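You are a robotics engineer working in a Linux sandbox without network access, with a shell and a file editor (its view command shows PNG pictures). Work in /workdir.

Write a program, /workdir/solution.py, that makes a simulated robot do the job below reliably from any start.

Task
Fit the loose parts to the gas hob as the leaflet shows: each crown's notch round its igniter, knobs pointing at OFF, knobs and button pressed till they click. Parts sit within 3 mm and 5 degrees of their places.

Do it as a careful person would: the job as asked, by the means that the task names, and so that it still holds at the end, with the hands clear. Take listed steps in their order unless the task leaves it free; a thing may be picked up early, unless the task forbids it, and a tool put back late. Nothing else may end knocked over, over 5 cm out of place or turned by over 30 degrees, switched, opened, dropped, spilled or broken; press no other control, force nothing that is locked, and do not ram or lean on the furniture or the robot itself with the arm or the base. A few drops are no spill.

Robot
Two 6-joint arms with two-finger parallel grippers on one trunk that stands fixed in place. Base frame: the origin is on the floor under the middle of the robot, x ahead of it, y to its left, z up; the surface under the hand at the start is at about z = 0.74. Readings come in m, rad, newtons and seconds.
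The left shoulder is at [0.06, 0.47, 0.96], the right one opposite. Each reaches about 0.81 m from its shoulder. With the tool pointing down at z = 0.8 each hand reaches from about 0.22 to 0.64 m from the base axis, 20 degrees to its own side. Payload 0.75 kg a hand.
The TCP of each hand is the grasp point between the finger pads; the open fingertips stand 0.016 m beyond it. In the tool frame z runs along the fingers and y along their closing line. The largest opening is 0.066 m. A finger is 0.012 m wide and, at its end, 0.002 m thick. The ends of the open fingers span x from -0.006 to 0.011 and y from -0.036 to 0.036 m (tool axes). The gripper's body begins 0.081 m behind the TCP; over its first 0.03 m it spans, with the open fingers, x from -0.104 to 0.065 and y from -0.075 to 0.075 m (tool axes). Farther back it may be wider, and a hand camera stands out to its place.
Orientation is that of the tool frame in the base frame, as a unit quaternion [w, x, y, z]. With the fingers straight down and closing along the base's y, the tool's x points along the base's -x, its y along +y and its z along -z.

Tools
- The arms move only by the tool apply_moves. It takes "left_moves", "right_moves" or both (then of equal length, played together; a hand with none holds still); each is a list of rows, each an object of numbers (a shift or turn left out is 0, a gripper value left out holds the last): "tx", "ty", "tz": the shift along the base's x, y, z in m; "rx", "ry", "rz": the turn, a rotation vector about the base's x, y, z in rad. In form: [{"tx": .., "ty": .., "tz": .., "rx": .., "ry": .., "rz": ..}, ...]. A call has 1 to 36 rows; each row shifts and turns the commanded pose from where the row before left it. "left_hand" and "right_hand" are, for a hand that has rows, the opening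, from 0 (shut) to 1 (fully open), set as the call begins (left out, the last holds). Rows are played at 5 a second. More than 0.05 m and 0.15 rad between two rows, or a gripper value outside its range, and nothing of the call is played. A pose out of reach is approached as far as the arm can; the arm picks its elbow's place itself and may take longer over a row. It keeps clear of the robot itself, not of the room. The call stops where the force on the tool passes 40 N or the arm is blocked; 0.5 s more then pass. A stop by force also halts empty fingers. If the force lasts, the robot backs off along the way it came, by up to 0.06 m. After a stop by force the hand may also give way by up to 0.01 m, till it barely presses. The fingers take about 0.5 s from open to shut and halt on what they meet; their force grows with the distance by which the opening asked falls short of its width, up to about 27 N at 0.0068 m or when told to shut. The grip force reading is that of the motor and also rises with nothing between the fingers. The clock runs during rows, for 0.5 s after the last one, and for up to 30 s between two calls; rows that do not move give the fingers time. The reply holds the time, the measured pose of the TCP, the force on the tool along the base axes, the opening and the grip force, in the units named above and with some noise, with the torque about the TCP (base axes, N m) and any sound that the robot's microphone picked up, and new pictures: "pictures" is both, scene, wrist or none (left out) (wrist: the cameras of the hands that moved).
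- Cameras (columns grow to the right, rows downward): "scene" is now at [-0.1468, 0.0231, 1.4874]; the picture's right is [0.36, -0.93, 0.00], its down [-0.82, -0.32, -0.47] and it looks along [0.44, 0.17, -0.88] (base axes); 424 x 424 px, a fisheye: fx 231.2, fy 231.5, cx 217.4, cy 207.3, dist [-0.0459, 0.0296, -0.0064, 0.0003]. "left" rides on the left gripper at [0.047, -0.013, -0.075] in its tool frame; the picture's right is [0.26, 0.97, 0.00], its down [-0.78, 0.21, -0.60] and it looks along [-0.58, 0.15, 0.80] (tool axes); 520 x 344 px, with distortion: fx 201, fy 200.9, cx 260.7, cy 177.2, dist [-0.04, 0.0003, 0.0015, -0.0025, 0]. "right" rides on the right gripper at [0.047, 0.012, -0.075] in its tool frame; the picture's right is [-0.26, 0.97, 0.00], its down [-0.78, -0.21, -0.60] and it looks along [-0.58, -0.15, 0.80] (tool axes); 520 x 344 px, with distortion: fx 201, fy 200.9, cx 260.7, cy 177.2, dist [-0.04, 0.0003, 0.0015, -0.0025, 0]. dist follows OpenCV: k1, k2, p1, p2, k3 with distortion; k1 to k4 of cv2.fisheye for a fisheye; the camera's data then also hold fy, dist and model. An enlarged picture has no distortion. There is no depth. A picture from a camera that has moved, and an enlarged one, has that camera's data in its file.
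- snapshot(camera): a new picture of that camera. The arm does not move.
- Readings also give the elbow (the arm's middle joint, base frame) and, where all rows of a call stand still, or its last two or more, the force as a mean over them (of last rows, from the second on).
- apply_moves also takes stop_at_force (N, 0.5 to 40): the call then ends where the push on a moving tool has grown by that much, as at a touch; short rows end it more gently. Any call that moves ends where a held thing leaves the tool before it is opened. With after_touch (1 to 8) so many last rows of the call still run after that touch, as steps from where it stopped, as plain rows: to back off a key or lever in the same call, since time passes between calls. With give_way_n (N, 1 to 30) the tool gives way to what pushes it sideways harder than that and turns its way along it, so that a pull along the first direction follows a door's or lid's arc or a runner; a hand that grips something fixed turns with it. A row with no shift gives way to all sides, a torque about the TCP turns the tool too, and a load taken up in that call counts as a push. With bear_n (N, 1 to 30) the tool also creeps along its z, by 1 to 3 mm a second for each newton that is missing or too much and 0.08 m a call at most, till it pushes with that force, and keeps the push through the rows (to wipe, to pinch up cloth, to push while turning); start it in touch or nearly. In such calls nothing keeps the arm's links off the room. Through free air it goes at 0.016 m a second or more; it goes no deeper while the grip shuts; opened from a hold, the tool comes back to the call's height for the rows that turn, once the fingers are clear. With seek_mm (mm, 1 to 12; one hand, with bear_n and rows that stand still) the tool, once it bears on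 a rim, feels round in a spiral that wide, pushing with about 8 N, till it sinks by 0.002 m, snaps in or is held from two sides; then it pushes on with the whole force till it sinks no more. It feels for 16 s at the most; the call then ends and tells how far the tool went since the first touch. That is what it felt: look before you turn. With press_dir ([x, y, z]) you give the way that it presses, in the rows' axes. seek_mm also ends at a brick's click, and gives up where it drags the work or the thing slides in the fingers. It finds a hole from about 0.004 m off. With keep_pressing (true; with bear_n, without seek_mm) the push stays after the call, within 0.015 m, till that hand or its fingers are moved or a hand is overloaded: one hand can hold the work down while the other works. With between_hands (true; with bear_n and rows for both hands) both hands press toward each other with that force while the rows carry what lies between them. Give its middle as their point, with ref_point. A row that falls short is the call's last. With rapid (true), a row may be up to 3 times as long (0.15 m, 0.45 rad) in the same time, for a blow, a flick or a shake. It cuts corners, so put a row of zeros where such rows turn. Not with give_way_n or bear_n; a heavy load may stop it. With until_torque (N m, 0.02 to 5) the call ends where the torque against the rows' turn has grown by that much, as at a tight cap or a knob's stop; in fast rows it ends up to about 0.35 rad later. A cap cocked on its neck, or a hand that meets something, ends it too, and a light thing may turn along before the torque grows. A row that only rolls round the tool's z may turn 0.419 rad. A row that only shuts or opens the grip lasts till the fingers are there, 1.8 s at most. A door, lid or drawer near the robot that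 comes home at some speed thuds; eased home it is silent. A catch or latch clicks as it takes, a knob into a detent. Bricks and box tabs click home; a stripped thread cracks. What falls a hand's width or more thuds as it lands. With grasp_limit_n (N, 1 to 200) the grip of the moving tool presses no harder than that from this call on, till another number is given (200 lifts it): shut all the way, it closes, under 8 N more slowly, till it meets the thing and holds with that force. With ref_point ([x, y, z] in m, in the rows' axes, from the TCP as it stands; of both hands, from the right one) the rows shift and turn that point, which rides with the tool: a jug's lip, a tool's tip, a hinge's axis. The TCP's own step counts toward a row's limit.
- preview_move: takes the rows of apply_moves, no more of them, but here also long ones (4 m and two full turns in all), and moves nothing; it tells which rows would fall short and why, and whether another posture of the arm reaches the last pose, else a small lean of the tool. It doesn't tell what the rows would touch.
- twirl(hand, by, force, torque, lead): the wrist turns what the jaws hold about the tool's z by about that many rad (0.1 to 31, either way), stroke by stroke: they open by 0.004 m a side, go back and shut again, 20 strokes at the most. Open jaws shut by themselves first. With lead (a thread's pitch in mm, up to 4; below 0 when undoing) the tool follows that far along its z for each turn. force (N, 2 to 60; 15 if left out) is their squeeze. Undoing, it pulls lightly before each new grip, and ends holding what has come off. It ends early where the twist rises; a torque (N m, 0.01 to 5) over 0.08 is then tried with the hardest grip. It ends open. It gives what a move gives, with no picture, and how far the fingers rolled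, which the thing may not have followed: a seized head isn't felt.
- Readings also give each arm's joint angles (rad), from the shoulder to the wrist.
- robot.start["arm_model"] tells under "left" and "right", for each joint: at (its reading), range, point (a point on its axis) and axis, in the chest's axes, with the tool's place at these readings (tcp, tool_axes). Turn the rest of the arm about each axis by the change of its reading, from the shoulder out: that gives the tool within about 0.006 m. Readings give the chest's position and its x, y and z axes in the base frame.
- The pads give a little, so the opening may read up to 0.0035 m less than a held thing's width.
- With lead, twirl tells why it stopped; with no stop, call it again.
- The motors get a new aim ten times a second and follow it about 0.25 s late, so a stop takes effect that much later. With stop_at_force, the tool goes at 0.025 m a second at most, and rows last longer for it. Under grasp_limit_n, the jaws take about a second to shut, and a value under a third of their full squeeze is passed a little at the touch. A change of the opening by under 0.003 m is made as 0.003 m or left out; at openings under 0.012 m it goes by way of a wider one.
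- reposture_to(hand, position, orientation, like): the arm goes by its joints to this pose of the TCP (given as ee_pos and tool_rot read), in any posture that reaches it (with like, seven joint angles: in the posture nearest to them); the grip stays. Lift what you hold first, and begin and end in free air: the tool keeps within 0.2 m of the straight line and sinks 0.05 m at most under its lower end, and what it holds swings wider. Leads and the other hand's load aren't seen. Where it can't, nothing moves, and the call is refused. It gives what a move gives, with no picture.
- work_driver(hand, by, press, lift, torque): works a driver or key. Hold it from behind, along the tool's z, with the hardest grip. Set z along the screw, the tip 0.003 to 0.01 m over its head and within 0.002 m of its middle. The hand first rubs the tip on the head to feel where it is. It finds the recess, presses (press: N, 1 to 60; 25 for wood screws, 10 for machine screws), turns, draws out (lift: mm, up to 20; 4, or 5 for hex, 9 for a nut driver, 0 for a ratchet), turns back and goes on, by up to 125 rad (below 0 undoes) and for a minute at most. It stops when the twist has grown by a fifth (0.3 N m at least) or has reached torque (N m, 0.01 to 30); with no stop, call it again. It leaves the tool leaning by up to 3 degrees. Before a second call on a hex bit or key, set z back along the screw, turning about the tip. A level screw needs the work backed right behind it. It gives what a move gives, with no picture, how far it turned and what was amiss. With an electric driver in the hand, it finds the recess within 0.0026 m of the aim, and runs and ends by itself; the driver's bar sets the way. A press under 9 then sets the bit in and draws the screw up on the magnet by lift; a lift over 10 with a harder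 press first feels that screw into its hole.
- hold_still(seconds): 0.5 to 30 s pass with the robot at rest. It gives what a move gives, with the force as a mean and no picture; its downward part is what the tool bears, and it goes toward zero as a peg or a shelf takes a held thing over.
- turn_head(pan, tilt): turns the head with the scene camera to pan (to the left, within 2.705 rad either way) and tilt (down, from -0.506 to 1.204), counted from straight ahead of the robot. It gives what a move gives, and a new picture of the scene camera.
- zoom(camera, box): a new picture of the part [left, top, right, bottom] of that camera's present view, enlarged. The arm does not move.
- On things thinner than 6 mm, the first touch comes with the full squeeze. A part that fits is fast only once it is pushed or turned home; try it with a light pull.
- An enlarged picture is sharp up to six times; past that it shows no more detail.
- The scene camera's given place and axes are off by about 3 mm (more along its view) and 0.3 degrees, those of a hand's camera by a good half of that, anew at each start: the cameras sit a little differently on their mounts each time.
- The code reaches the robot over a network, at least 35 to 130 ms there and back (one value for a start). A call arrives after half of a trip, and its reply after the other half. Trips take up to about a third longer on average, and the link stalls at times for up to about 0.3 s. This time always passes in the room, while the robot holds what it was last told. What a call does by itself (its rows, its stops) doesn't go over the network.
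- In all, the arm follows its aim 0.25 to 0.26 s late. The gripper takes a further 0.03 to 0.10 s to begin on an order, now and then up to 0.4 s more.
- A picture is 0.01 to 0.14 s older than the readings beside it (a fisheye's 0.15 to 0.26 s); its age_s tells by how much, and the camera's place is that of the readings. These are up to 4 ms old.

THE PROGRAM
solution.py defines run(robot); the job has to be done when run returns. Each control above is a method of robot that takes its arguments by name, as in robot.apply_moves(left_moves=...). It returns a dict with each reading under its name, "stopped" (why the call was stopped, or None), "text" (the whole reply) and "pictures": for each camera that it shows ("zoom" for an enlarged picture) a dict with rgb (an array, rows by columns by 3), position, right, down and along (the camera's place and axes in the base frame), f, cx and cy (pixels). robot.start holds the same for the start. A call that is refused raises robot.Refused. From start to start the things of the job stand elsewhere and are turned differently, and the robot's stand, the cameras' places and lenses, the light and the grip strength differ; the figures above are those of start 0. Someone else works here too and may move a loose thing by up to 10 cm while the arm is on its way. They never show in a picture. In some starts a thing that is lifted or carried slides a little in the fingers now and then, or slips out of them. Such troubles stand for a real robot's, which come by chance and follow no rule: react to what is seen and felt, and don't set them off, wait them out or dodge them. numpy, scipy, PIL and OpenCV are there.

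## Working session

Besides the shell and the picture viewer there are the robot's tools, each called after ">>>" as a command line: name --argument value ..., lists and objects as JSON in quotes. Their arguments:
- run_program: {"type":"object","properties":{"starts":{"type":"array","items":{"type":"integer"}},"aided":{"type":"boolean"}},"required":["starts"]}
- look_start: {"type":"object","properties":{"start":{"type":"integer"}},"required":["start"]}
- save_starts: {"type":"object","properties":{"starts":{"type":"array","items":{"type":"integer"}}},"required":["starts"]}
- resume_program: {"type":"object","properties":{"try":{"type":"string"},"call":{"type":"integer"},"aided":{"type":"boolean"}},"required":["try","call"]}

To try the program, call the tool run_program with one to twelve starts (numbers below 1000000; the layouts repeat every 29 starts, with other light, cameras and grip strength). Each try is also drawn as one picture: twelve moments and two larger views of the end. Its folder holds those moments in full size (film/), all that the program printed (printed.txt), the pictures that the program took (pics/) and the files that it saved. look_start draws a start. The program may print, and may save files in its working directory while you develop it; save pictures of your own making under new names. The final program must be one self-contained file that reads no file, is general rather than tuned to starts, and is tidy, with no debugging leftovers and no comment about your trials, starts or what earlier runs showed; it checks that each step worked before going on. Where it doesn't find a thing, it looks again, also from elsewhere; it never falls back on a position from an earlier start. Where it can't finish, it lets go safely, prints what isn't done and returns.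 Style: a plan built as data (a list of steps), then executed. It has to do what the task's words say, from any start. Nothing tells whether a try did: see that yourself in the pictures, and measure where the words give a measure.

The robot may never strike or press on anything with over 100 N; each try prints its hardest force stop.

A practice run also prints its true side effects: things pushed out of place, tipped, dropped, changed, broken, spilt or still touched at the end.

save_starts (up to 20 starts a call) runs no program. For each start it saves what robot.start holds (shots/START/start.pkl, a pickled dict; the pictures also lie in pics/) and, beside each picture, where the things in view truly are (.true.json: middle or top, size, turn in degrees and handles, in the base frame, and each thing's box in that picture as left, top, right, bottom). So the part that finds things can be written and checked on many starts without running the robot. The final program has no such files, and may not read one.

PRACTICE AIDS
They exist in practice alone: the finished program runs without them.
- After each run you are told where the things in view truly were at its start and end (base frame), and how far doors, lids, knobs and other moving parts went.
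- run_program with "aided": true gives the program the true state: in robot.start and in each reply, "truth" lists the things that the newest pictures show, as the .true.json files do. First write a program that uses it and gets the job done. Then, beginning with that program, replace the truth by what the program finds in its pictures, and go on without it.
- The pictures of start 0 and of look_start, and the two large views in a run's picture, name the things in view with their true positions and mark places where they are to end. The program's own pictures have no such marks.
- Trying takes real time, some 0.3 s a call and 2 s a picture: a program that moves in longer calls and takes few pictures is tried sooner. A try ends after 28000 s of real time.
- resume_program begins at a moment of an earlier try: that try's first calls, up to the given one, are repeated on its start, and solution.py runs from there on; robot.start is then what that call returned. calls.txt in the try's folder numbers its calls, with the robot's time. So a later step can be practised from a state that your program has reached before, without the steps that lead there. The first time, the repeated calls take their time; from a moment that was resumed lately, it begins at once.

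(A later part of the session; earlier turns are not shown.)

```bash
cd /workdir && diff -rq src src_bak4; sh dev/mk.sh && wc solution.py && wc -l src/* && cat dev/mk.sh
```

```text
  2139  12371 102200 solution.py
   130 src/a_head.py
    77 src/b_picture.py
   233 src/c_edges.py
    61 src/d_gripper.py
    54 src/e_arm.py
    67 src/f_hob.py
   345 src/g_parts.py
   286 src/h_arm.py
   221 src/i_room.py
    50 src/j_plan.py
    73 src/k_move.py
   229 src/l_find.py
   313 src/m_job.py
  2139 total
#!/bin/sh
# mk.sh            -> final solution.py ; mk.sh dbg [extra.py] -> with debug hooks
cd /workdir; cat src/[a-z]_*.py | python3 -c "import sys; open('solution.py','w').write(sys.stdin.read().rstrip()+'\n')"
if [ "$1" = dbg ]; then cat dev/hook.py $2 >> solution.py; fi
python3 -c "import ast; ast.parse(open('solution.py').read())"
```

```bash
cd /workdir && cat src/m_job*
```

```text
# ---------------------------------------------------------------- the job

# How a part may have slid and swivelled in the fingers, in the tool's axes.
IN_HAND = np.diag(np.square(np.r_[mm(3, 1, 3), np.array([2, 15, 3]) * DEG]))
# What passes as seated, within the 3 mm and 5 degrees that are allowed; a part that turns freely is set closer.
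ABOVE, ASKEW, ASKEW_IF_FREE = 2.3 * MM, 4 * DEG, 2 * DEG
TRIES = 16                # the most actions for one step


class Job(Finder):
    """Handles the parts."""

    def __init__(self, robot):
        super().__init__(robot)
        self.done = set()
        self.undone = set()       # steps whose parts have just been taken off again
        self.tries = dict.fromkeys(STEPS, 0)
        self.troubles = dict.fromkeys(STEPS, "not seen to be right")
        self.heard = {step: [] for step in STEPS}
        self.misses = []          # arms and tool poses with which a part wasn't got

    @property
    def clicked(self):
        return self.link.sounds[-1:] == ["snap"]

    # Taking and leaving

    def approach(self, leg):
        """Brings the open fingers right above a part, measuring it on the way; gives the height left to its hold."""
        arm, part, planned = leg.arm, leg.part, leg.part.place
        clear = (part.kind.height - part.kind.hold + 16 * MM) * UP
        self.travel(arm, shifted(planned @ leg.grasp @ pose([0, 0, -0.05]), mm(0, 0, 15)), part.kind.approach)
        for keep, above in ((3, 6 * MM), (1, 0)):
            if not self.measure(arm, part, keep):
                self.lose(part)
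            change = gap(planned, part.place)
            if norm(change[:3]) > 15 * MM or norm(change[3:]) > 12 * DEG:
                raise Trouble(f"the {part.kind.name} lies otherwise than planned for")
            arm.settle(shifted(part.place @ leg.grasp, clear + above * UP), 2 * MM, 3.5 * MM)
        return clear

    def take(self, leg):
        arm, part, kind = leg.arm, leg.part, leg.part.kind
        clear = self.approach(leg)
        tool = part.place @ leg.grasp
        hold = carry(tool, PAD)
        arm.steer(PAD, hold + clear - mm(0, 0, 5))
        arm.trim(PAD, hold, 0.6 * MM)
        for _ in range(3):
            arm.steer(PAD, hold)
            miss = hold - carry(arm.tool, PAD)
            if norm(miss[:2]) < 1.2 * MM and abs(miss[2]) < 1.3 * MM:
                break
        arm.grip(0)
        if abs(arm.opening + 1.8 * MM - kind.width) > 2.5 * MM:
            self.misses.append((arm, tool))
            self.let_go(arm, kind.approach)
            raise Trouble(f"the fingers missed the {kind.name}")
        grip = inverse(arm.tool) @ part.place
        grip[1, 3] -= carry(grip @ leg.grasp, PAD)[1]       # the fingers have centred it
        self.held = Hold(arm, part, grip)

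    def lift(self):
        """Raises the part in hand. One that lies too far out for that is drawn nearer; one that is stuck is let go."""
        arm, part, before = self.held.arm, self.held.part, self.held.arm.tool
        for nearer in mm(0, 15, 30) if self.room.stands(part.place) else [0]:
            arm.line(shifted(before, 30 * MM * UP + nearer * arm.inward(before)))
            if arm.tool[2, 3] - before[2, 3] > 10 * MM:
                return
        self.let_go(arm, part.kind.release)
        raise Trouble(f"the {part.kind.name} is stuck")

    def let_go(self, arm, opening):
        arm.line(arm.tool)
        arm.grip(opening)
        self.held = None
        arm.line(shifted(arm.tool, mm(0, 0, 30)))

    def measure_held(self):
        """Finds how the part lies in the fingers, and where they are over the hob."""
        arm, part, grip = self.held.arm, self.held.part, self.held.grip
        part.place = arm.tool @ grip
        close = arm.look(part.surroundings)
        axes = both_axes(arm.mount[:3, :3].T) @ lever(grip[:3, 3] - PAD)
        fit, _ = part.kind.fit(close, inverse(arm.mount) @ grip, axes @ IN_HAND @ axes.T, 8, part.turn_known)
        if fit.matched < TRACKED:
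            raise Trouble(f"the {part.kind.name} doesn't lie in the fingers as it should")
        self.held.grip = arm.mount @ fit.place
        self.place_by_hob(arm, part, close, fit)

    def over(self, goal, height):
        """The tool's pose that holds the part this high over a place."""
        return shifted(goal @ inverse(self.held.grip), height * UP)

    def line_up(self, leg, height):
        """Brings the part in hand right over its goal, making up for how it lies in the fingers."""
        arm, terrain = leg.arm, Terrain(self.room, without=leg.part)
        for _ in range(4):
            self.measure_held()
            if hand_costs(arm, self.over(leg.goal, 0)[None], terrain, leg.part.kind.release) > max(7, leg.cost + 2):
                raise Trouble(f"the {leg.part.kind.name} has slid too far in the fingers")
            miss = gap(arm.tool, self.over(leg.goal, height))
            arm.settle(self.over(leg.goal, height), 1.5 * MM, 2.5 * MM)
            if not leg.final or (norm(miss[:3]) < 5 * MM and norm(miss[3:]) < 2 * DEG):
                return

    def set_down(self, goal, result=None):
        """Lowers the part in hand on a free spot that it hangs over."""
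        arm, part = self.held.arm, self.held.part
        arm.lower(self.held.grip[:3, 3], goal[:3, 3])
        part.place = upright(goal, self.room.floor(goal[:3, 3]))
        if result:
            part.kind, part.place, part.turn_known = result.kind, result.place, result.turn_known
        self.let_go(arm, part.kind.release)

    def put_aside(self):
        """Leaves the part in hand on a free spot nearby, with the hand turned as it is."""
        self.lift()
        arm, part = self.held.arm, self.held.part
        place, terrain = arm.tool @ self.held.grip, Terrain(self.room, without=part)
        goals = free_spots(self.room, part.kind, terrain, [place[:3, 3]])[:150]
        goals[:, :3, :3] = place[:3, :3]
        goals[:, 2, 3] += part.kind.radius * np.sin(lean(place))
        costs = hand_costs(arm, goals @ inverse(self.held.grip), terrain, part.kind.release)
        goal = goals[np.argmin(costs + 5 * norm(goals[:, :3, 3] - place[:3, 3]))]
        self.travel(arm, self.over(goal, 35 * MM))
        arm.settle(self.over(goal, 12 * MM), 2 * MM, 3 * MM)
        part.turn_known = not part.kind.period
        self.set_down(goal)

    # Fitting

    def insert(self, step, goal):
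        """Lowers the part in hand into its seat; tells whether a picture shows that it has gone in."""
        arm, foot, seat = self.held.arm, self.held.grip[:3, 3], goal[:3, 3]
        inside = min(step.depth - 1.2 * MM, 3.5 * MM)
        arm.steer(foot, seat + (step.depth + 3 * MM) * UP)
        arm.trim(foot, seat, 0.4 * MM)
        if arm.lower(foot, seat) > inside:
            arm.feel_for_hole(foot)
        self.measure_held()
        miss = self.held.part.place[:3, 3] - seat
        return miss[2] < inside and norm(miss[:2]) < 3.5 * MM

    def bring(self, step, part, direct=True):
        """Takes a part to its seat, or a leg nearer to it."""
        if not part.turn_known and not self.examine(part):
            self.lose(part)
        if part.kind is step.kind:
            seat = self.room.hob @ step.seat
            leg = choose_leg(self.arms, self.room, part, seat, self.misses, direct and part.turn_known)
        else:
            leg = choose_tipping(self.arms, self.room, part)
        if leg.cost > HIGHEST_COST:
            raise Trouble(f"no hand can get at the {part.kind.name}")
        arm, entry = leg.arm, step.entry if leg.final else 12 * MM
        self.take(leg)
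        self.lift()
        self.travel(arm, self.over(leg.goal, entry + 25 * MM))
        for _ in range(3):
            self.line_up(leg, entry)
            if not leg.final:
                return self.set_down(leg.goal, leg.result)
            if self.insert(step, leg.goal):
                return self.let_go(arm, part.kind.release)
            self.lift()
        raise Trouble(f"the {part.kind.name} doesn't go into its seat")

    def uncover(self, step, part):
        """Takes off the uppermost of the parts that lie over a step's own."""
        while step.covers(self.room):
            part = step.covers(self.room)[0]
            step = part.step
        self.done.discard(step)
        self.undone.add(step)
        self.bring(step, part, direct=False)

    def twist(self, step, part):
        """Turns a seated part toward its right heading."""
        def goal():
            return turned(part.place, -np.clip(step.offset(self.room, part)[2], -45 * DEG, 45 * DEG))

        leg = choose_grasp(self.arms, self.room, part, [part.place, goal()], part.kind.approach)
        if leg.cost > HIGHEST_COST:
            return self.bring(step, part)
        self.take(leg)
        self.measure_held()
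        leg.arm.settle(self.over(goal(), 0), MM, 2 * MM, tries=3)
        part.place = leg.arm.tool @ self.held.grip
        self.let_go(leg.arm, part.kind.release)

    def press_home(self, step, part):
        """Presses on the top of a seated part with the shut fingers, harder and harder till it clicks."""
        leg = choose_grasp(self.arms, self.room, part, [part.place], part.kind.approach)
        if leg.cost > HIGHEST_COST:
            raise Trouble(f"no hand can get at the {step.name}")
        arm = leg.arm
        self.approach(leg)
        arm.grip(0)
        arm.trim(TIP, part.top, MM)
        arm.lower(TIP, part.top)
        for force in range(10, 40, 5):
            if self.clicked or norm(carry(arm.tool, TIP) - part.top) > 7 * MM or arm.push(TIP, force)["stopped"]:
                break
        arm.line(shifted(arm.tool, mm(0, 0, 35)))

    # Steps

    def remedy(self, step, part):
        """What has to be done about a part that has been measured at its seat; None if it is right."""
        shift, tilt, yaw = step.offset(self.room, part)
        covered = step.covers(self.room)
        free = not covered and not self.clicked and part.kind is not SUPPORT
        ease = 1.5 if covered or part.kind.clicks else 1
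        if norm(shift[:2]) > ease * step.play or abs(shift[2]) > ease * ABOVE or tilt > ease * 3 * DEG:
            return self.uncover if covered else self.bring
        if abs(yaw) > (ASKEW_IF_FREE if free else ASKEW):
            return self.twist if free else self.uncover if covered else self.bring
        return self.press_home if part.kind.clicks and not self.clicked else None

    def inspect(self, step, part):
        """The remedy for a part at its seat; what looks amiss is looked at from a second side.

        A covered part has passed before and shows little, so it takes both views to reject it.
        """
        remedies = []
        for _ in self.sights(part, slant=0.35):
            remedies.append(self.remedy(step, part))
            if remedies[-1] in (None, self.press_home) or len(remedies) == 2:
                return remedies[-1]
        if step.covers(self.room):
            return None
        return remedies[-1] if remedies else self.lose(part)

    def part_for(self, step):
        """The step's own part, else the free one that is easiest to fit; None if there is none."""
        def effort(part):
            if part.step or step.is_near(self.room, part):
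                return 0
            return 1 + choose_leg(self.arms, self.room, part, self.room.hob @ step.seat).cost

        own = [part for part in self.room.parts if part.step is step]
        free = [part for part in self.room.parts if part.kind.proper is step.kind and not part.step]
        part = min(own or free, key=effort, default=None)
        if part:
            part.step = step
        return part

    def recover(self):
        """Frees the hand after a trouble, and looks for a part that has been lost."""
        if self.held:
            arm, part = self.held.arm, self.held.part
            arm.grip(0)
            part.place = arm.tool @ self.held.grip
            if arm.opening < 0.5 * part.kind.width:
                self.held = None
                self.lose(part)
            self.put_aside()
        if self.lost_at is not None:
            self.find(len(self.room.parts) + 1)

    def do(self, step):
        """Works at a step till a picture shows that it is done, or it has been tried often enough."""
        self.link.sounds = self.heard[step]
        self.done.discard(step)
        while self.tries[step] < TRIES:
            try:
                self.recover()
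                part = self.part_for(step)
                if not part:
                    self.troubles[step] = f"no {step.kind.name} was found"
                    return
                action = self.inspect(step, part) if step.is_near(self.room, part) else self.bring
                if not action:
                    self.done.add(step)
                    return
                action(step, part)
            except Trouble as trouble:
                self.troubles[step] = str(trouble)
            self.tries[step] += 1

    def work(self, plan):
        """Goes through the plan, and back in it to any part that had to be taken off again."""
        position = 0
        while position < len(plan):
            step = plan[position]
            if step.after in (None, *(done.name for done in self.done)):
                self.do(step)
            position = min([position + 1, *map(plan.index, self.undone)])
            self.undone.clear()

    def withdraw(self):
        """Puts down what is still in hand and takes both hands out of the way."""
        for _ in range(3):
            try:
                if self.held:
                    self.recover()
                return self.park()
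            except Trouble as trouble:
                print(f"While withdrawing: {trouble}")


def run(robot):
    job = Job(robot)
    try:
        job.survey()
        job.work(PLAN)
    except Trouble as trouble:
        print(f"Stopped: {trouble}")
    job.withdraw()
    for step in STEPS:
        if step not in job.done:
            print(f"Not done: {step.name} ({job.troubles[step]})")
```

```bash
cd /workdir && cat src/a_head.py src/l_find.py src/k_move.py src/j_plan.py
```

```text
"""Fits the loose parts of a gas hob in the order of its leaflet.

Every part and the hob itself are known as edge models. The head camera finds
them roughly; the hand cameras fit the models closely, which also tells how
far each hand truly lies from its readings. The job is a list of steps (see
PLAN); each step is done, checked in a picture and repeated if need be.
"""
import itertools
import re
from dataclasses import dataclass, field
from functools import cached_property

import cv2
import numpy as np
from scipy import ndimage
from scipy.spatial.transform import Rotation

MM = 0.001
DEG = np.pi / 180
UP = np.array([0.0, 0.0, 1.0])


class Trouble(Exception):
    """Something didn't go as planned; the step is taken up again from what can be seen."""


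# ------------------------------------------------------------------ poses

def turn(vector):
    return Rotation.from_rotvec(vector).as_matrix()


def turn_of(matrix):
    return Rotation.from_matrix(matrix).as_rotvec()


def about_x(angle):
    return turn([angle, 0, 0])


def about_y(angle):
    return turn([0, angle, 0])


def about_z(angle):
    return turn([0, 0, angle])


def mm(*values):
    return np.array(values, float) * MM


def pose(position=(0, 0, 0), rotation=np.eye(3)):
    matrix = np.eye(4)
    matrix[:3, :3] = rotation
    matrix[:3, 3] = position
    return matrix


def inverse(a):
    return pose(-a[:3, :3].T @ a[:3, 3], a[:3, :3].T)


def carry(a, points):
    """The points, given in the frame a, in the frame that a is given in."""
    return np.asarray(points) @ a[:3, :3].T + a[:3, 3]


def shifted(a, shift):
    return pose(a[:3, 3] + shift, a[:3, :3])


def turned(a, angle):
    """The pose a, turned about its own z."""
    return a @ pose(rotation=about_z(angle))


def nudged(a, twist):
    """The pose a, shifted and turned about its own origin in the outer axes."""
    return pose(a[:3, 3] + twist[:3], turn(twist[3:]) @ a[:3, :3])


def gap(a, b):
    """The twist with which nudged() takes a to b."""
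    return np.r_[b[:3, 3] - a[:3, 3], turn_of(b[:3, :3] @ a[:3, :3].T)]


def wrap(angle, period=2 * np.pi):
    return (angle + period / 2) % period - period / 2


def heading(a):
    return np.arctan2(a[1, 0] - a[0, 1], a[0, 0] + a[1, 1])


def upright(a, height):
    return pose([*a[:2, 3], height], about_z(heading(a)))


def lean(a):
    return np.arccos(np.clip(a[2, 2], -1, 1))


def norm(vector):
    return np.linalg.norm(vector, axis=-1)


def unit(vector):
    return vector / (norm(vector)[..., None] + 1e-12)


def both_axes(rotation):
    """Takes twists from the axes of a frame to those that its rotation is given in."""
    return np.kron(np.eye(2), rotation)


def lever(arm):
    """Takes a twist about one point to the same motion about a point that far from it."""
    matrix = np.eye(6)
    matrix[:3, 3:] = np.cross(np.eye(3), arm).T
    return matrix


def spread(shift, tilt, yaw=None, rise=None):
    """A covariance of twists from the sizes of its parts."""
    sizes = [shift, shift, shift if rise is None else rise,
             tilt, tilt, tilt if yaw is None else yaw]
    return np.diag(np.square(sizes))


# --------------------------------------------------------- finding things

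# Doubts about the hob's place: as a rule, and at worst.
EXACT = np.zeros((6, 6))
JOLTED = spread(2 * MM, 0.2 * DEG, 0.6 * DEG)
# Doubts about a part that stands flat, that is seen from afar, that may lean a little, or a lot.
FLAT = spread(4 * MM, 0.7 * DEG, 10 * DEG, 0.8 * MM)
AFAR = spread(4 * MM, 0.7 * DEG, 3 * DEG, 3 * MM)
LOOSE = spread(4 * MM, 8 * DEG, 5 * DEG)
LEANING = spread(4 * MM, 20 * DEG, 5 * DEG)
HEAD_DIRECTIONS = [(0.35, 0.85), (0.6, 0.75), (0.0, 0.75), (0.35, 1.05)]
# Patches that cover the table and the hob, in the hob's frame.
TABLE_PATCHES = list(itertools.product((-0.12, 0.04, 0.19), (-0.33, -0.48, -0.63, 0.38, 0.58)))
HOB_PATCHES = list(itertools.product((-0.1, 0.1), (-0.12, 0.12)))
PATCH = 0.14


def square(centre, half):
    return centre + half * np.array([[0, 0, 0], [1, 1, 0], [1, -1, 0], [-1, 1, 0], [-1, -1, 0]])


class Finder(Mover):
    """Keeps track of the room with the cameras."""

    def __init__(self, robot):
        super().__init__(robot)
        self.head = None          # a picture of the head's present view
        self.head_error = None    # the correction of its camera's place
        self.lost_at = None       # where a part was last, till it has been looked for

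    def find_hob(self):
        for least, (pan, tilt) in itertools.product((0.55, 0.0), HEAD_DIRECTIONS):
            self.head = Picture(self.link.call("turn_head", pan=pan, tilt=tilt)["pictures"]["scene"])
            found = search(self.head, HOB_SHAPE, 2 * MM, np.array([0.45, 0.2, TABLE + HOB_HEIGHT]), 0.35,
                           np.arange(-20, 21, 4) * DEG, 4 * MM)
            for _, place in found[:2]:
                close = self.link.picture("scene", self.head.frame(carry(place, HOB_SHAPE.rows[:, :3]), 5))
                fit = fit_shape([close], HOB_SHAPE, *close.expect(place, spread(6 * MM, DEG)))
                if fit.matched > 0.4:
                    hob = upright(close.camera @ fit.place, TABLE + HOB_HEIGHT)
                    self.head_error = hob @ inverse(close.camera @ fit.place)
                    self.head.camera = self.head_error @ self.head.camera
                    leaflet, matched = find_leaflet(self.head, hob)
                    if matched >= least:
                        self.room = Room(hob, leaflet)
                        return
                    break
        raise Trouble("the hob is not to be seen")

    def locate_hand(self, arm, pictures, keep=3):
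        """Corrects an arm's readings by the hob, as these pictures show it; tells whether they do."""
        for picture, part in itertools.product(pictures, self.room.parts):
            picture.cover(part.kind.blocks, inverse(picture.camera) @ part.place)
        fit = fit_shape(pictures, HOB_SHAPE, *arm.expect(pictures[0], self.room.hob, JOLTED), keep=keep)
        fit = refine(pictures, HOB_SHAPE, fit.place, *arm.expect(pictures[0], self.room.hob, EXACT), (2, 1.5))
        if fit.matched < 0.45 or fit.count < 12:
            return False
        arm.learn(pictures, self.room.hob, EXACT, fit)
        return True

    def calibrate(self, arm):
        """Learns the errors of an arm's readings from three views of the hob, the first of them from high up."""
        toward = self.room.hob[:2, 3] - arm.kinematics.shoulder[:2]
        yaw, radius = np.arctan2(toward[1], toward[0]), np.clip(norm(toward) - 0.15, 0.25, 0.52)
        good = 0
        for height, swing, tilt, farther in ((1.02, 0, 0, 0), (0.93, 0.6, 0, 0), (0.93, -0.3, 0.4, 0.08),
                                             (1.0, 0.3, 0.3, 0.04), (0.97, -0.5, 0, 0), (0.95, 0, 0.2, 0.04)):
            below = arm.kinematics.shoulder + about_z(yaw)[:, 0] * (radius + farther)
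            self.travel(arm, pose([*below[:2], height if good else 1.02], tool_rotation(yaw + swing, tilt)))
            if arm.mount_matched < 0.8:
                arm.fit_mount(self.link.picture(arm.name))
            good += self.locate_hand(arm, [arm.look()], keep=8)
            if good == 3:
                return
        if not good:
            raise Trouble(f"the {arm.name} camera doesn't find the hob")

    # One part

    def place_by_hob(self, arm, part, close, fit):
        """Takes a part's place from its fit in a close picture and, near the hob, from the hob round it."""
        part.place = close.camera @ fit.place
        if np.all(np.abs(carry(inverse(self.room.hob), part.place[:3, 3])[:2]) < HOB_HALF + 0.04):
            self.locate_hand(arm, [arm.look(), close])
            part.place = close.camera @ fit.place

    def close_look(self, arm, part):
        """An enlarged picture of a part, in which what stands higher is masked."""
        close = arm.look(part.surroundings)
        for other in self.room.parts:
            if other.top[2] > part.top[2] + 5 * MM:
                close.cover(other.kind.blocks, inverse(close.camera) @ other.place)
        return close

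    def measure_capped(self, arm, crown, cap):
        close = self.close_look(arm, cap)
        over, _ = cap.kind.fit(close, *arm.expect(close, cap.place, LOOSE), 8)
        seat = inverse(close.camera) @ self.room.hob @ crown.step.seat
        fit = fit_under_cap(close, crown.kind, seat, cap.kind, over.place)
        if over.matched < TRACKED or fit.matched < TRACKED:
            return False
        self.place_by_hob(arm, crown, close, fit)
        return True

    def measure(self, arm, part, keep=3):
        """Fits a part in a close picture; tells whether it lies about where it was."""
        for cap in part.step.covers(self.room) if part.step in CROWN_STEPS else []:
            return self.measure_capped(arm, part, cap)
        kind, close = part.kind, self.close_look(arm, part)
        if self.room.stands(part.place):
            place = upright(part.place, self.room.floor(part.place[:3, 3]))
            expected, covariance = arm.expect(close, place, FLAT)
            fit, marked = kind.fit(close, expected, covariance, keep, part.turn_known)
            if kind.is_there(close, fit):
                place = turned(place, heading(inverse(expected) @ fit.place))
                part.place = upright(arm.learn([close], place, FLAT, fit), place[2, 3])
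                part.turn_known |= marked
                return True
        places = [part.place]
        if part.step and part.step.is_near(self.room, part):
            seat = self.room.hob @ part.step.seat
            places.append(turned(seat, heading(inverse(seat) @ part.place)))
        fits = [kind.fit(close, *arm.expect(close, place, LOOSE), 2 * keep + 2, part.turn_known) for place in places]
        if all(fit.matched < CERTAIN for fit, _ in fits):
            fit, marked = kind.fit(close, *arm.expect(close, part.place, LEANING), 16, part.turn_known)
            fits += [(fit, marked)] if fit.matched > CERTAIN else []
        fit, marked = max(fits, key=lambda found: found[0].count)
        if not kind.is_there(close, fit):
            return False
        self.place_by_hob(arm, part, close, fit)
        part.turn_known |= marked
        return True

    def sights(self, part, slant=0.0):
        """Measures a part from one side after another, and yields whenever it has been seen."""
        for arm in self.views(part.top, 0.135 + part.kind.radius, 3, slant):
            if self.measure(arm, part):
                yield part

    def examine(self, part):
        """Looks at a part till its turn shows; tells whether it is there at all."""
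        seen = False
        for _ in self.sights(part):
            seen = True
            if part.turn_known:
                break
        return seen

    def lose(self, part):
        """Forgets a part that isn't where it was, so that it will be looked for."""
        self.room.parts.remove(part)
        self.lost_at = np.r_[part.place[:2, 3], self.room.floor(part.place[:3, 3])]
        raise Trouble(f"the {part.kind.name} isn't where it was")

    # Missing parts

    def missing(self):
        return [kind for kind in KINDS
                if sum(part.kind.proper is kind for part in self.room.parts) < sum(step.kind is kind for step in STEPS)]

    def patch(self, x, y):
        centre = carry(self.room.hob, [x, y, 0])
        return np.r_[centre[:2], self.room.floor(centre)]

    def scan(self, picture, centre, askew=False):
        """What looks like missing parts in a patch: those that lie flat, or else those that lean or perch."""
        sightings = []
        for kind, floor in itertools.product(self.missing(), np.unique(self.room.floor(square(centre, PATCH)))):
            middle = np.r_[centre[:2], floor]
            if askew:
                for rise in mm(4, 18):
                    sightings += spot(picture, kind, middle + rise * UP, PATCH, LOOSE, 4)
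                continue
            for stance in [kind] if self.lost_at is None else [kind, *kind.toppled]:
                sightings += [(matched, part) for matched, part in spot(picture, stance, middle, PATCH, AFAR)
                              if self.room.floor(part.place[:3, 3]) == floor]
        return sightings

    def scan_by_head(self, patches):
        self.park()
        sightings = []
        for centre in itertools.starmap(self.patch, patches):
            box = self.head.frame(square(centre, PATCH), 0)
            if box:
                close = self.link.picture("scene", box)
                close.camera = self.head_error @ close.camera
                sightings += self.scan(close, centre)
        return sightings

    def searches(self):
        """Sightings of missing parts, view by view: where one was lost, from the head, and all over the table."""
        if self.lost_at is not None:
            for arm in self.views(self.lost_at, 0.25, 3):
                picture = arm.look()
                yield self.scan(picture, self.lost_at)
                yield self.scan(picture, self.lost_at, askew=True)
            yield self.scan_by_head(TABLE_PATCHES + HOB_PATCHES)
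        for slant, (x, y) in itertools.product((0.0, 0.4), TABLE_PATCHES + HOB_PATCHES):
            centre = self.patch(x, y)
            for arm in self.views(centre, 0.25, 1, slant):
                picture = arm.look(square(centre, 0.9 * PATCH))
                yield self.scan(picture, centre)
                yield self.scan(picture, centre, askew=True)

    def adopt(self, sightings, trusted=False):
        """Adds the best sightings to the room, as far as parts are missing and a close look bears them out."""
        for _, part in sorted(sightings, key=lambda sighting: -sighting[0]):
            if part.kind.proper in self.missing() and not self.room.is_taken(part):
                self.room.parts.append(part)
                if not trusted and not self.examine(part):
                    self.room.parts.remove(part)

    def find(self, count):
        """Searches till this many parts are known, or nowhere is left to look."""
        for sightings in self.searches() if len(self.room.parts) < count else []:
            self.adopt(sightings)
            if len(self.room.parts) >= count:
                break
        self.lost_at = None

    def survey(self):
        self.park()
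        self.find_hob()
        self.adopt(self.scan_by_head(TABLE_PATCHES), trusted=True)
        for arm in self.arms[::-1]:
            self.calibrate(arm)
        self.find(len(STEPS))


# ---------------------------------------------------------- getting about

LEAST_REACH = 15 * MM     # an arm that is stretched farther on its way reads forces that aren't there


@dataclass
class Hold:
    arm: Arm
    part: Part
    grip: np.ndarray          # the part's place in the tool's frame


class Mover:
    """Moves one arm at a time over the table, while the other one waits high up."""

    def __init__(self, robot):
        self.link = Link(robot)
        self.arms = [Arm(self.link, name) for name in ("left", "right")]
        self.out = list(self.arms)
        self.room = None
        self.held = None

    def route(self, arm, goal, opening, margin):
        """A short way to a pose that spares the arm's reach, as low over everything as is safe."""
        points, part = hand_points(opening)[0], None
        if self.held:
            part = self.held.part
            points = np.vstack([points, carry(self.held.grip, np.vstack(part.kind.blocks))])
        terrain, routes = self.room and Terrain(self.room, without=part), []
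        for bow in mm(0, 40, 100):
            tools = arm.arc(goal, bow)
            if terrain:
                lift = terrain.depths(tools, points, 3).max(axis=-1)
                needed = ndimage.maximum_filter1d(tools[:, 2, 3] + np.minimum(lift + margin, 0.1), 3)
                ridge = np.minimum(np.maximum.accumulate(needed), np.maximum.accumulate(needed[::-1])[::-1])
                tools[:, 2, 3] = np.maximum(tools[:, 2, 3], ridge)
            reach = arm.joints_for(tools)[1]
            tools[:, :3, 3] += arm.inward(tools) * np.maximum(LEAST_REACH - reach, 0)[:, None]
            cost = norm(np.diff(tools[:, :3, 3], axis=0)).sum() + 0.04 * np.exp(-reach / LEAST_REACH).sum()
            routes.append((cost, [*tools, goal]))
        return min(routes, key=lambda route: route[0])[1]

    def cross(self, arm, goal, opening=None):
        """Moves to a pose; after a stop, by a higher way."""
        for margin in mm(6, 25, 45):
            route = self.route(arm, goal, max(arm.opening, opening or 0), margin)
            stopped = arm.follow(route, opening=opening)["stopped"]
            arm.untangle()
            miss = gap(arm.tool, goal)
            if not stopped and norm(miss[:3]) < 40 * MM and norm(miss[3:]) < 20 * DEG:
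                return
        raise Trouble(f"the {arm.name} arm didn't get through")

    def park(self, but=None):
        for arm in [arm for arm in self.out if arm is not but]:
            self.cross(arm, arm.home)
            self.out.remove(arm)

    def travel(self, arm, goal, opening=None):
        self.park(but=arm)
        self.out = [arm]
        self.cross(arm, goal, opening)

    def views(self, point, distance, count, slant=0.0):
        """Brings a hand's camera to one good place after another for seeing a point, and yields its arm."""
        terrain = Terrain(self.room)
        views = [(cost + 0.3 * (arm not in self.out), arm, tool)
                 for arm in self.arms for cost, tool in viewpoints(arm, terrain, point, distance, slant)]
        for _, arm, tool in sorted(views, key=lambda view: view[0])[:count]:
            self.travel(arm, tool, WIDEST)
            yield arm


# --------------------------------------------------------------- the plan

@dataclass(frozen=True, eq=False)
class Step:
    name: str
    kind: Kind
    seat: np.ndarray          # in the hob's frame
    depth: float              # how far above its seat the part begins to go in
    entry: float              # from how far above it the part goes straight down
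    play: float               # how far aside it may seem to lie
    after: str = None         # the step whose part this one covers

    def offset(self, room, part):
        """A part's shift from the seat, its tilt and its turn."""
        place = inverse(room.hob @ self.seat) @ part.place
        return place[:3, 3], lean(place), wrap(heading(place), self.kind.period) if self.kind.period else 0.0

    def is_near(self, room, part):
        return part.kind is self.kind and norm(self.offset(room, part)[0]) < 15 * MM

    def covers(self, room):
        """The parts that have been put over this step's own."""
        return [part for part in room.parts
                if part.step and part.step.after == self.name and part.step.is_near(room, part)]


# The igniters stand toward the front of their burners; the OFF marks lie behind the spindles.
CROWN_STEPS = [Step(f"{b.name} crown", CROWNS[b.size], pose(b.centre + mm(0, 0, 2.6), about_z(np.pi)), *mm(5, 21, 2.6))
               for b in BURNERS]
CAP_STEPS = [Step(f"{b.name} cap", CAPS[b.size], pose(b.centre + mm(0, 0, 18)), *mm(6, 15, 2.6), f"{b.name} crown")
             for b in BURNERS]
LATER_STEPS = [
    *(Step(f"{b.name} pan support", SUPPORT, pose(b.centre + mm(0, 0, 2.5), about_z(np.pi / 4)), *mm(3.3, 25, 3.5),
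           f"{b.name} cap") for b in BURNERS),
    *(Step(f"{name} knob", KNOB, pose(centre + mm(0, 0, 3.3)), *mm(10.5, 20, 3.5)) for name, centre in SPINDLES.items()),
    Step("spark button", BUTTON, pose(SPARK_STEM + mm(0, 0, 3.7)), *mm(7.5, 17, 3.5)),
]
STEPS = CROWN_STEPS + CAP_STEPS + LATER_STEPS
KINDS = list(dict.fromkeys(step.kind for step in STEPS))

# A step that comes again is checked, and put right if need be. A jolt may turn a bare
# crown, so each is checked before and after its cap goes on; in the end all steps are.
PLAN = [
    *CROWN_STEPS,
    *(step for crown, cap in zip(CROWN_STEPS, CAP_STEPS) for step in (crown, cap, crown)),
    *LATER_STEPS,
    *STEPS,
]
```

```bash
cd /workdir && cat src/i_room.py src/f_hob.py
```

```text
# --------------------------------------------------------------- the room

STAND_FRONT, STAND_TOP = 0.185, 0.83      # the plate that the arms stand on
LEAFLET_HALF, LEAFLET_RUN, LEAFLET_HEIGHT = mm(210, 150, 265)
MAP_CORNER, MAP_CELLS, CELL = np.array([-0.1, -1.0]), (600, 1200), 2 * MM
# Grades of clearance: sideways and upward.
SIDE_ROOM, HEAD_ROOM = mm(2, 5, 10, 20), mm(1, 3, 7, 14)
STRAY_HEIGHT = 28 * MM                    # the widest clearance also passes over small parts that have been moved


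def find_leaflet(picture, hob):
    """The middle of the foot of the card that leans behind the hob, and how well the picture matches it."""
    corners = np.array([[x, side * LEAFLET_HALF, z] for x, side, z in
                        [(0, 1, 0), (LEAFLET_RUN, 1, LEAFLET_HEIGHT), (LEAFLET_RUN, -1, LEAFLET_HEIGHT), (0, -1, 0)]])
    shape = Shape()
    for start, end in zip(corners, np.roll(corners, -1, axis=0)):
        shape.line(start, end, unit((start + end) / 2 - corners.mean(axis=0)), step=8 * MM)
    behind = hob @ pose([HOB_HALF[0] + 0.07, 0, -HOB_HEIGHT])
    doubt = np.diag(np.square(np.r_[mm(30, 80, 1), 0.2 * DEG, 0.2 * DEG, 5 * DEG]))
    fit = fit_shape([picture], shape, *picture.expect(behind, doubt), keep=16)
    return upright(picture.camera @ fit.place, TABLE), fit.matched


@dataclass
class Room:
    hob: np.ndarray
    leaflet: np.ndarray
    parts: list = field(default_factory=list)

    def floor(self, point):
        """The height of the table or of the hob's plate under a point."""
        inside = np.all(np.abs(carry(inverse(self.hob), point)[..., :2]) < HOB_HALF, axis=-1)
        return TABLE + HOB_HEIGHT * inside

    def stands(self, place):
        """Whether a part at this place stands flat on the table or on the bare plate."""
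        off_seats = norm(carry(inverse(self.hob), place[:3, 3])[:2] - np.array(hob_posts())[:, :2]).min() > 12 * MM
        return off_seats and lean(place) < 4 * DEG and abs(place[2, 3] - self.floor(place[:3, 3])) < 4.5 * MM

    def is_taken(self, part):
        """Whether a known part lies where this one seems to be; it may lie on a part of another sort."""
        rivals = [other for other in self.parts if type(other.kind) is type(part.kind)
                  or (self.stands(other.place) and self.stands(part.place))]
        return any(norm(part.place[:2, 3] - other.place[:2, 3]) < 0.7 * (part.kind.radius + other.kind.radius)
                   for other in rivals)


class Terrain:
    """The heights of everything that a hand has to keep clear of."""

    def __init__(self, room, without=None):
        heights = np.full(MAP_CELLS, TABLE, np.float32)
        corners = np.c_[HOB_HALF * [[1, 1], [-1, 1], [-1, -1], [1, -1]], np.zeros(4)]
        cv2.fillConvexPoly(heights, np.int32(self.cells(carry(room.hob, corners))[:, ::-1]), room.hob[2, 3])
        posts = [(room.hob, post) for post in hob_posts()]
        posts += [(p.place, post) for p in room.parts if p is not without for post in p.kind.posts]
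        tops = [(carry(place, [x, y, height]) + radius * np.sin(lean(place)) * UP, radius)
                for place, (x, y, radius, height) in posts]
        for top, radius in sorted(tops, key=lambda item: item[0][2]):
            cv2.circle(heights, tuple(int(c) for c in self.cells(top)[::-1]), round(radius / CELL), top[2], -1)
        x, y = (MAP_CORNER[k] + CELL * np.arange(MAP_CELLS[k]) for k in (0, 1))
        plane = carry(inverse(room.leaflet), np.stack(np.broadcast_arrays(x[:, None], y, TABLE), axis=-1))
        ramp = np.clip((plane[..., 0] + 6 * MM) / LEAFLET_RUN, 0, 1.05) * LEAFLET_HEIGHT
        heights = np.maximum(heights, np.float32(TABLE + ramp * (np.abs(plane[..., 1]) < LEAFLET_HALF + 6 * MM)))
        heights[x < STAND_FRONT] = STAND_TOP
        sizes = 2 * np.rint(SIDE_ROOM / CELL).astype(int) + 1
        self.heights = np.array([cv2.dilate(heights, cv2.getStructuringElement(cv2.MORPH_ELLIPSE, (n, n))) + up
                                 for n, up in zip(sizes, HEAD_ROOM)])
        self.heights[-1] = np.maximum(self.heights[-1], TABLE + STRAY_HEIGHT)

    @staticmethod
    def cells(points):
        return np.clip(np.rint((points[..., :2] - MAP_CORNER) / CELL).astype(int), 0, np.array(MAP_CELLS) - 1)

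    def depths(self, places, points, grades):
        """How deep points, carried by each of the places, lie in the clearance of these grades."""
        points = points @ np.swapaxes(places[..., :3, :3], -1, -2) + places[..., None, :3, 3]
        cells = self.cells(points)
        return self.heights[grades, cells[..., 0], cells[..., 1]] - points[..., 2]


# --------------------------------------------------------- choosing grasps

RELAY_COST, HIGHEST_COST = 1.5, 30
SAG_MARGIN = np.array([0, 0.1, 0, 0, 0, 0])   # the arm's weight takes the shoulder right up to its limit
SIGHT = unit(np.array([-0.3, 0.0, 1.0]))      # a line of sight past the fingers, in the tool's axes


@dataclass
class Leg:
    """One pick and place: the arm, its grasp in the part's frame, and where the part goes."""
    arm: Arm
    part: Part
    grasp: np.ndarray
    goal: np.ndarray
    final: bool
    cost: float
    result: Part = None       # of a toppled part: how it comes to rest


def posture_costs(arm, tools):
    """How awkward these tool poses are for an arm; infinite where it can't take them."""
    joints, reach = arm.joints_for(tools.reshape(-1, 4, 4))
    limits = arm.kinematics.limits
    spare = (np.minimum(joints - limits[:, 0], limits[:, 1] - joints) + SAG_MARGIN).min(axis=1)
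    spare = np.minimum(spare, joints[:, 4] - 0.15)
    cost = 4 * np.exp(-np.maximum(reach, 0) / 0.02) + np.exp(-np.maximum(spare, 0) / 0.2)
    cost += 0.1 * joints[:, 3] ** 2 + 0.02 * joints[:, 5] ** 2
    return np.where((reach > 0.004) & (spare > 0.12), cost, np.inf).reshape(tools.shape[:-2])


def hand_costs(arm, tools, terrain, opening):
    """The cost of working at these tool poses: the posture, the slant and the want of room."""
    raised = tools.copy()
    raised[..., 2, 3] += 0.035
    cost = np.maximum(posture_costs(arm, tools), posture_costs(arm, raised) - 0.5) + 2 * (1 - tools[..., 2, 2] ** 2)
    within = np.isfinite(cost)
    points, grades = hand_points(opening)
    tight = terrain.depths(tools[within], points, grades).max(axis=-1)
    crowded = np.clip(terrain.depths(tools[within], points, grades + 1) / 0.01, 0, 1).sum(axis=-1)
    cost[within] += np.where(tight > 0, 6 + tight / MM, 0) + 0.06 * crowded
    return cost


def grasp_costs(arm, kind, place, terrain, opening):
    """The cost of each of a kind's grasps on a part at this place."""
    off_centre = norm((kind.grasps @ np.r_[PAD, 1])[..., :2])
    return hand_costs(arm, place @ kind.grasps, terrain, opening) + (off_centre / 0.05) ** 6


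def free_spots(room, kind, terrain, near):
    """Free places on the table or on the plate, those first that lie nearest to all of the points."""
    x, y = np.meshgrid(np.arange(kind.radius - 0.2, 0.14, 0.02), np.arange(-0.58, 0.59, 0.02))
    spots = carry(room.hob, np.c_[x.ravel(), y.ravel(), np.zeros(x.size)])
    spots[:, 2] = room.floor(spots)
    footprint = np.vstack([drum(radius, 0, 0) for radius in np.linspace(0, kind.radius / MM + 4, 5)])
    places = np.array([pose(spot) for spot in spots])
    free = terrain.depths(places, footprint, 2).max(axis=-1) < HEAD_ROOM[2] + 2 * MM
    free &= np.all(room.floor(spots[:, None] + 1.3 * footprint) == spots[:, 2:], axis=1)
    return places[free][np.argsort(norm(spots[free][:, None] - near).max(axis=1))]


def choose_leg(arms, room, part, seat, misses=(), direct=True):
    """The first leg of the cheapest way to the seat, straight there or by way of a free spot.

    Misses are the arms and tool poses with which the part wasn't got.
    """
    kind, terrain = part.kind, Terrain(room, without=part)
    turns, any_turn = kind.turns(), kind.period < 2 * np.pi
    picks, seats, legs = {}, {}, []
    for arm in arms:
        picks[arm] = grasp_costs(arm, kind, part.place, terrain, kind.approach)
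        for tool in [tool for other, tool in misses if other is arm and norm(gap(tool, part.place)[:3]) < 0.08]:
            picks[arm] += np.exp(2 * (np.sum((part.place @ kind.grasps * tool)[..., :3, :3], axis=(2, 3)) - 3))
        cost = 2 * grasp_costs(arm, kind, seat, terrain, kind.release)
        seats[arm] = np.broadcast_to(cost.min(axis=0), cost.shape) if any_turn else cost
        total = picks[arm] + seats[arm] + (0 if direct else np.inf)
        k, tilt = np.unravel_index(np.argmin(total), total.shape)
        goal = turned(seat, turns[np.argmin(cost[:, tilt])] - turns[k] if any_turn else 0.0)
        legs.append(Leg(arm, part, kind.grasps[k, tilt], goal, True, total[k, tilt]))
    if min(leg.cost for leg in legs) > RELAY_COST + 0.5:
        sums = (np.arange(len(turns))[:, None] + np.arange(len(turns))) % len(turns)
        shared = free_spots(room, kind, terrain, [arm.kinematics.shoulder for arm in arms])[:40]
        for place in [*shared, *free_spots(room, kind, terrain, [part.place[:3, 3], seat[:3, 3]])[:40:4]]:
            there = {arm: grasp_costs(arm, kind, place, terrain, kind.approach)[sums] for arm in arms}
            onward = np.min([(there[arm] + seats[arm]).min(axis=(1, 2)) for arm in arms], axis=0)
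            for arm in arms:
                total = there[arm] + picks[arm] + onward[:, None, None] + RELAY_COST
                i, k, tilt = np.unravel_index(np.argmin(total), total.shape)
                legs.append(Leg(arm, part, kind.grasps[k, tilt], turned(place, turns[i]), False, total[i, k, tilt]))
    return min(legs, key=lambda leg: leg.cost)


def choose_tipping(arms, room, part):
    """The leg that tips a toppled part into its next stance or, failing that, lays it where this can be done."""
    kind, terrain, legs = part.kind, Terrain(room, without=part), []
    for arm in arms:
        picks = grasp_costs(arm, kind, part.place, terrain, kind.approach)
        handy = arm.kinematics.shoulder + 0.4 * unit(part.place[:3, 3] - arm.kinematics.shoulder)
        spots = free_spots(room, kind, terrain, [handy])[:90:3]
        places = np.array([turned(place, yaw) for place in spots for yaw in np.arange(12) * 30 * DEG])
        for stance, goals, extra in ((kind.next_stance, places @ kind.tipped, 0), (kind, places, 2 * RELAY_COST)):
            total = hand_costs(arm, goals[:, None] @ kind.grasps[0], terrain, kind.release) + picks.min(axis=0) + extra
            if stance is not kind.proper:
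                total += hand_costs(arm, places[:, None] @ stance.grasps[0, 0], terrain, kind.approach)
            i, tilt = np.unravel_index(np.argmin(total), total.shape)
            k = np.argmin(picks[:, tilt])
            result = Part(stance, places[i], turn_known=not stance.period)
            goal = turned(goals[i], -kind.turns()[k])
            legs.append(Leg(arm, part, kind.grasps[k, tilt], goal, False, total[i, tilt], result))
    return min(legs, key=lambda leg: leg.cost)


def choose_grasp(arms, room, part, places, opening):
    """The arm and the grasp that do best at all of these places of a part."""
    terrain = Terrain(room, without=part)
    costs = np.array([sum(grasp_costs(arm, part.kind, place, terrain, opening) for place in places) for arm in arms])
    which, k, tilt = np.unravel_index(np.argmin(costs), costs.shape)
    return Leg(arms[which], part, part.kind.grasps[k, tilt], places[-1], True, costs.min())


def viewpoints(arm, terrain, point, distance, slant):
    """Costs and tool poses from which the camera sees a point from this far, each from a new side.

    The best one looks down on it, and by the slant ahead.
    """
    rotations = np.array([tool_rotation(yaw, tilt) for yaw in np.arange(24) * 15 * DEG for tilt in TILTS])
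    sights = rotations @ SIGHT
    eyes = point - distance * sights
    tools = np.array([pose(eye - rotation @ arm.mount[:3, 3], rotation) for eye, rotation in zip(eyes, rotations)])
    cost = posture_costs(arm, tools) + 0.1 * np.abs(arm.joints_for(tools)[0][:, 5])
    cost += 1.5 * np.arccos(np.clip(sights @ about_y(-slant) @ -UP, -1, 1))
    cost[terrain.depths(tools, hand_points(WIDEST)[0], 3).max(axis=-1) > -0.01] = np.inf
    views = []
    while len(views) < 3 and np.isfinite(cost.min()):
        best = np.argmin(cost)
        views.append((cost[best], tools[best]))
        cost[norm(rotations[:, :, 0] - rotations[best, :, 0]) < 0.9] = np.inf
    return views


# ---------------------------------------------------------------- the hob
# Its frame lies in the middle of the plate's top, with x toward the back.

TABLE = 0.74
HOB_HEIGHT = 45.5 * MM
HOB_HALF = np.array([184.6, 239.6]) * MM
BASE_HEIGHT = 7.4 * MM
SOCKET_SPAN = 49.5 * MM


@dataclass(frozen=True, eq=False)
class Burner:
    name: str
    size: str
    centre: np.ndarray
    outer: float
    bore: float
    igniter: float


BURNERS = [
    Burner("front", "small", mm(-88, 60, 0), *mm(32.6, 13.8, 26)),
    Burner("rear left", "medium", mm(88, 145, 0), *mm(39.5, 20.7, 33)),
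    Burner("rear right", "medium", mm(88, -135, 0), *mm(39.5, 20.7, 33)),
]
SPINDLES = {"right": mm(-138, -195, 0), "middle": mm(-138, -140, 0), "left": mm(-138, -85, 0)}
SPARK_STEM = mm(-55, -195, 0)


def hob_shape():
    shape = Shape()
    for burner in BURNERS:
        centre = burner.centre
        shape.circle(centre + mm(0, 0, 6.9), burner.outer, ANY, 0.5, facing=FAR)
        shape.circle(centre + mm(0, 0, 5.4), burner.bore, DARK, facing=NEAR, step=2 * MM)
        shape.circle(centre + mm(0, 0, -0.7), burner.bore + 0.2 * MM, DARK, step=2 * MM)
        shape.ring(centre, BASE_HEIGHT, burner.outer, burner.bore)
        shape.ring(centre + [-burner.igniter, 0, BASE_HEIGHT], *mm(16, 3))
        for side in itertools.product((1, -1), (1, -1), (0,)):
            socket = centre + SOCKET_SPAN * np.array(side)
            shape.circle(socket + mm(0, 0, 3.2), 9.3 * MM, DARK, facing=FAR)
            shape.circle(socket, 9.15 * MM, DARK, facing=NEAR)
    for centre in [*SPINDLES.values(), SPARK_STEM]:
        shape.circle(centre + mm(0, 0, 2.2), 10.8 * MM, DARK, facing=FAR, step=2 * MM)
        shape.circle(centre, 10.95 * MM, DARK, facing=NEAR, step=2 * MM)
        shape.ring(centre, *mm(20, 4))
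    for centre in SPINDLES.values():
        shape.circle(centre + mm(24, 0, 0), 2 * MM, DARK, 0.5)
    corners = np.c_[HOB_HALF * [[1, 1], [-1, 1], [-1, -1], [1, -1]], np.full(4, -1.8 * MM)]
    for start, end in zip(corners, np.roll(corners, -1, axis=0)):
        outward = unit(np.cross(end - start, UP))
        shape.line(start, end, outward, ANY, 0.5, facing=-outward, step=8 * MM)
    return shape


def hob_posts():
    """What stands up from the plate: x, y, radius and height."""
    posts = [np.r_[centre[:2], mm(4, 15)] for centre in [*SPINDLES.values(), SPARK_STEM]]
    for burner in BURNERS:
        posts.append(np.r_[burner.centre[:2], burner.outer, BASE_HEIGHT])
        posts.append(np.r_[burner.centre[:2] - [burner.igniter, 0], mm(4, 25)])
    return posts


HOB_SHAPE = hob_shape()
```

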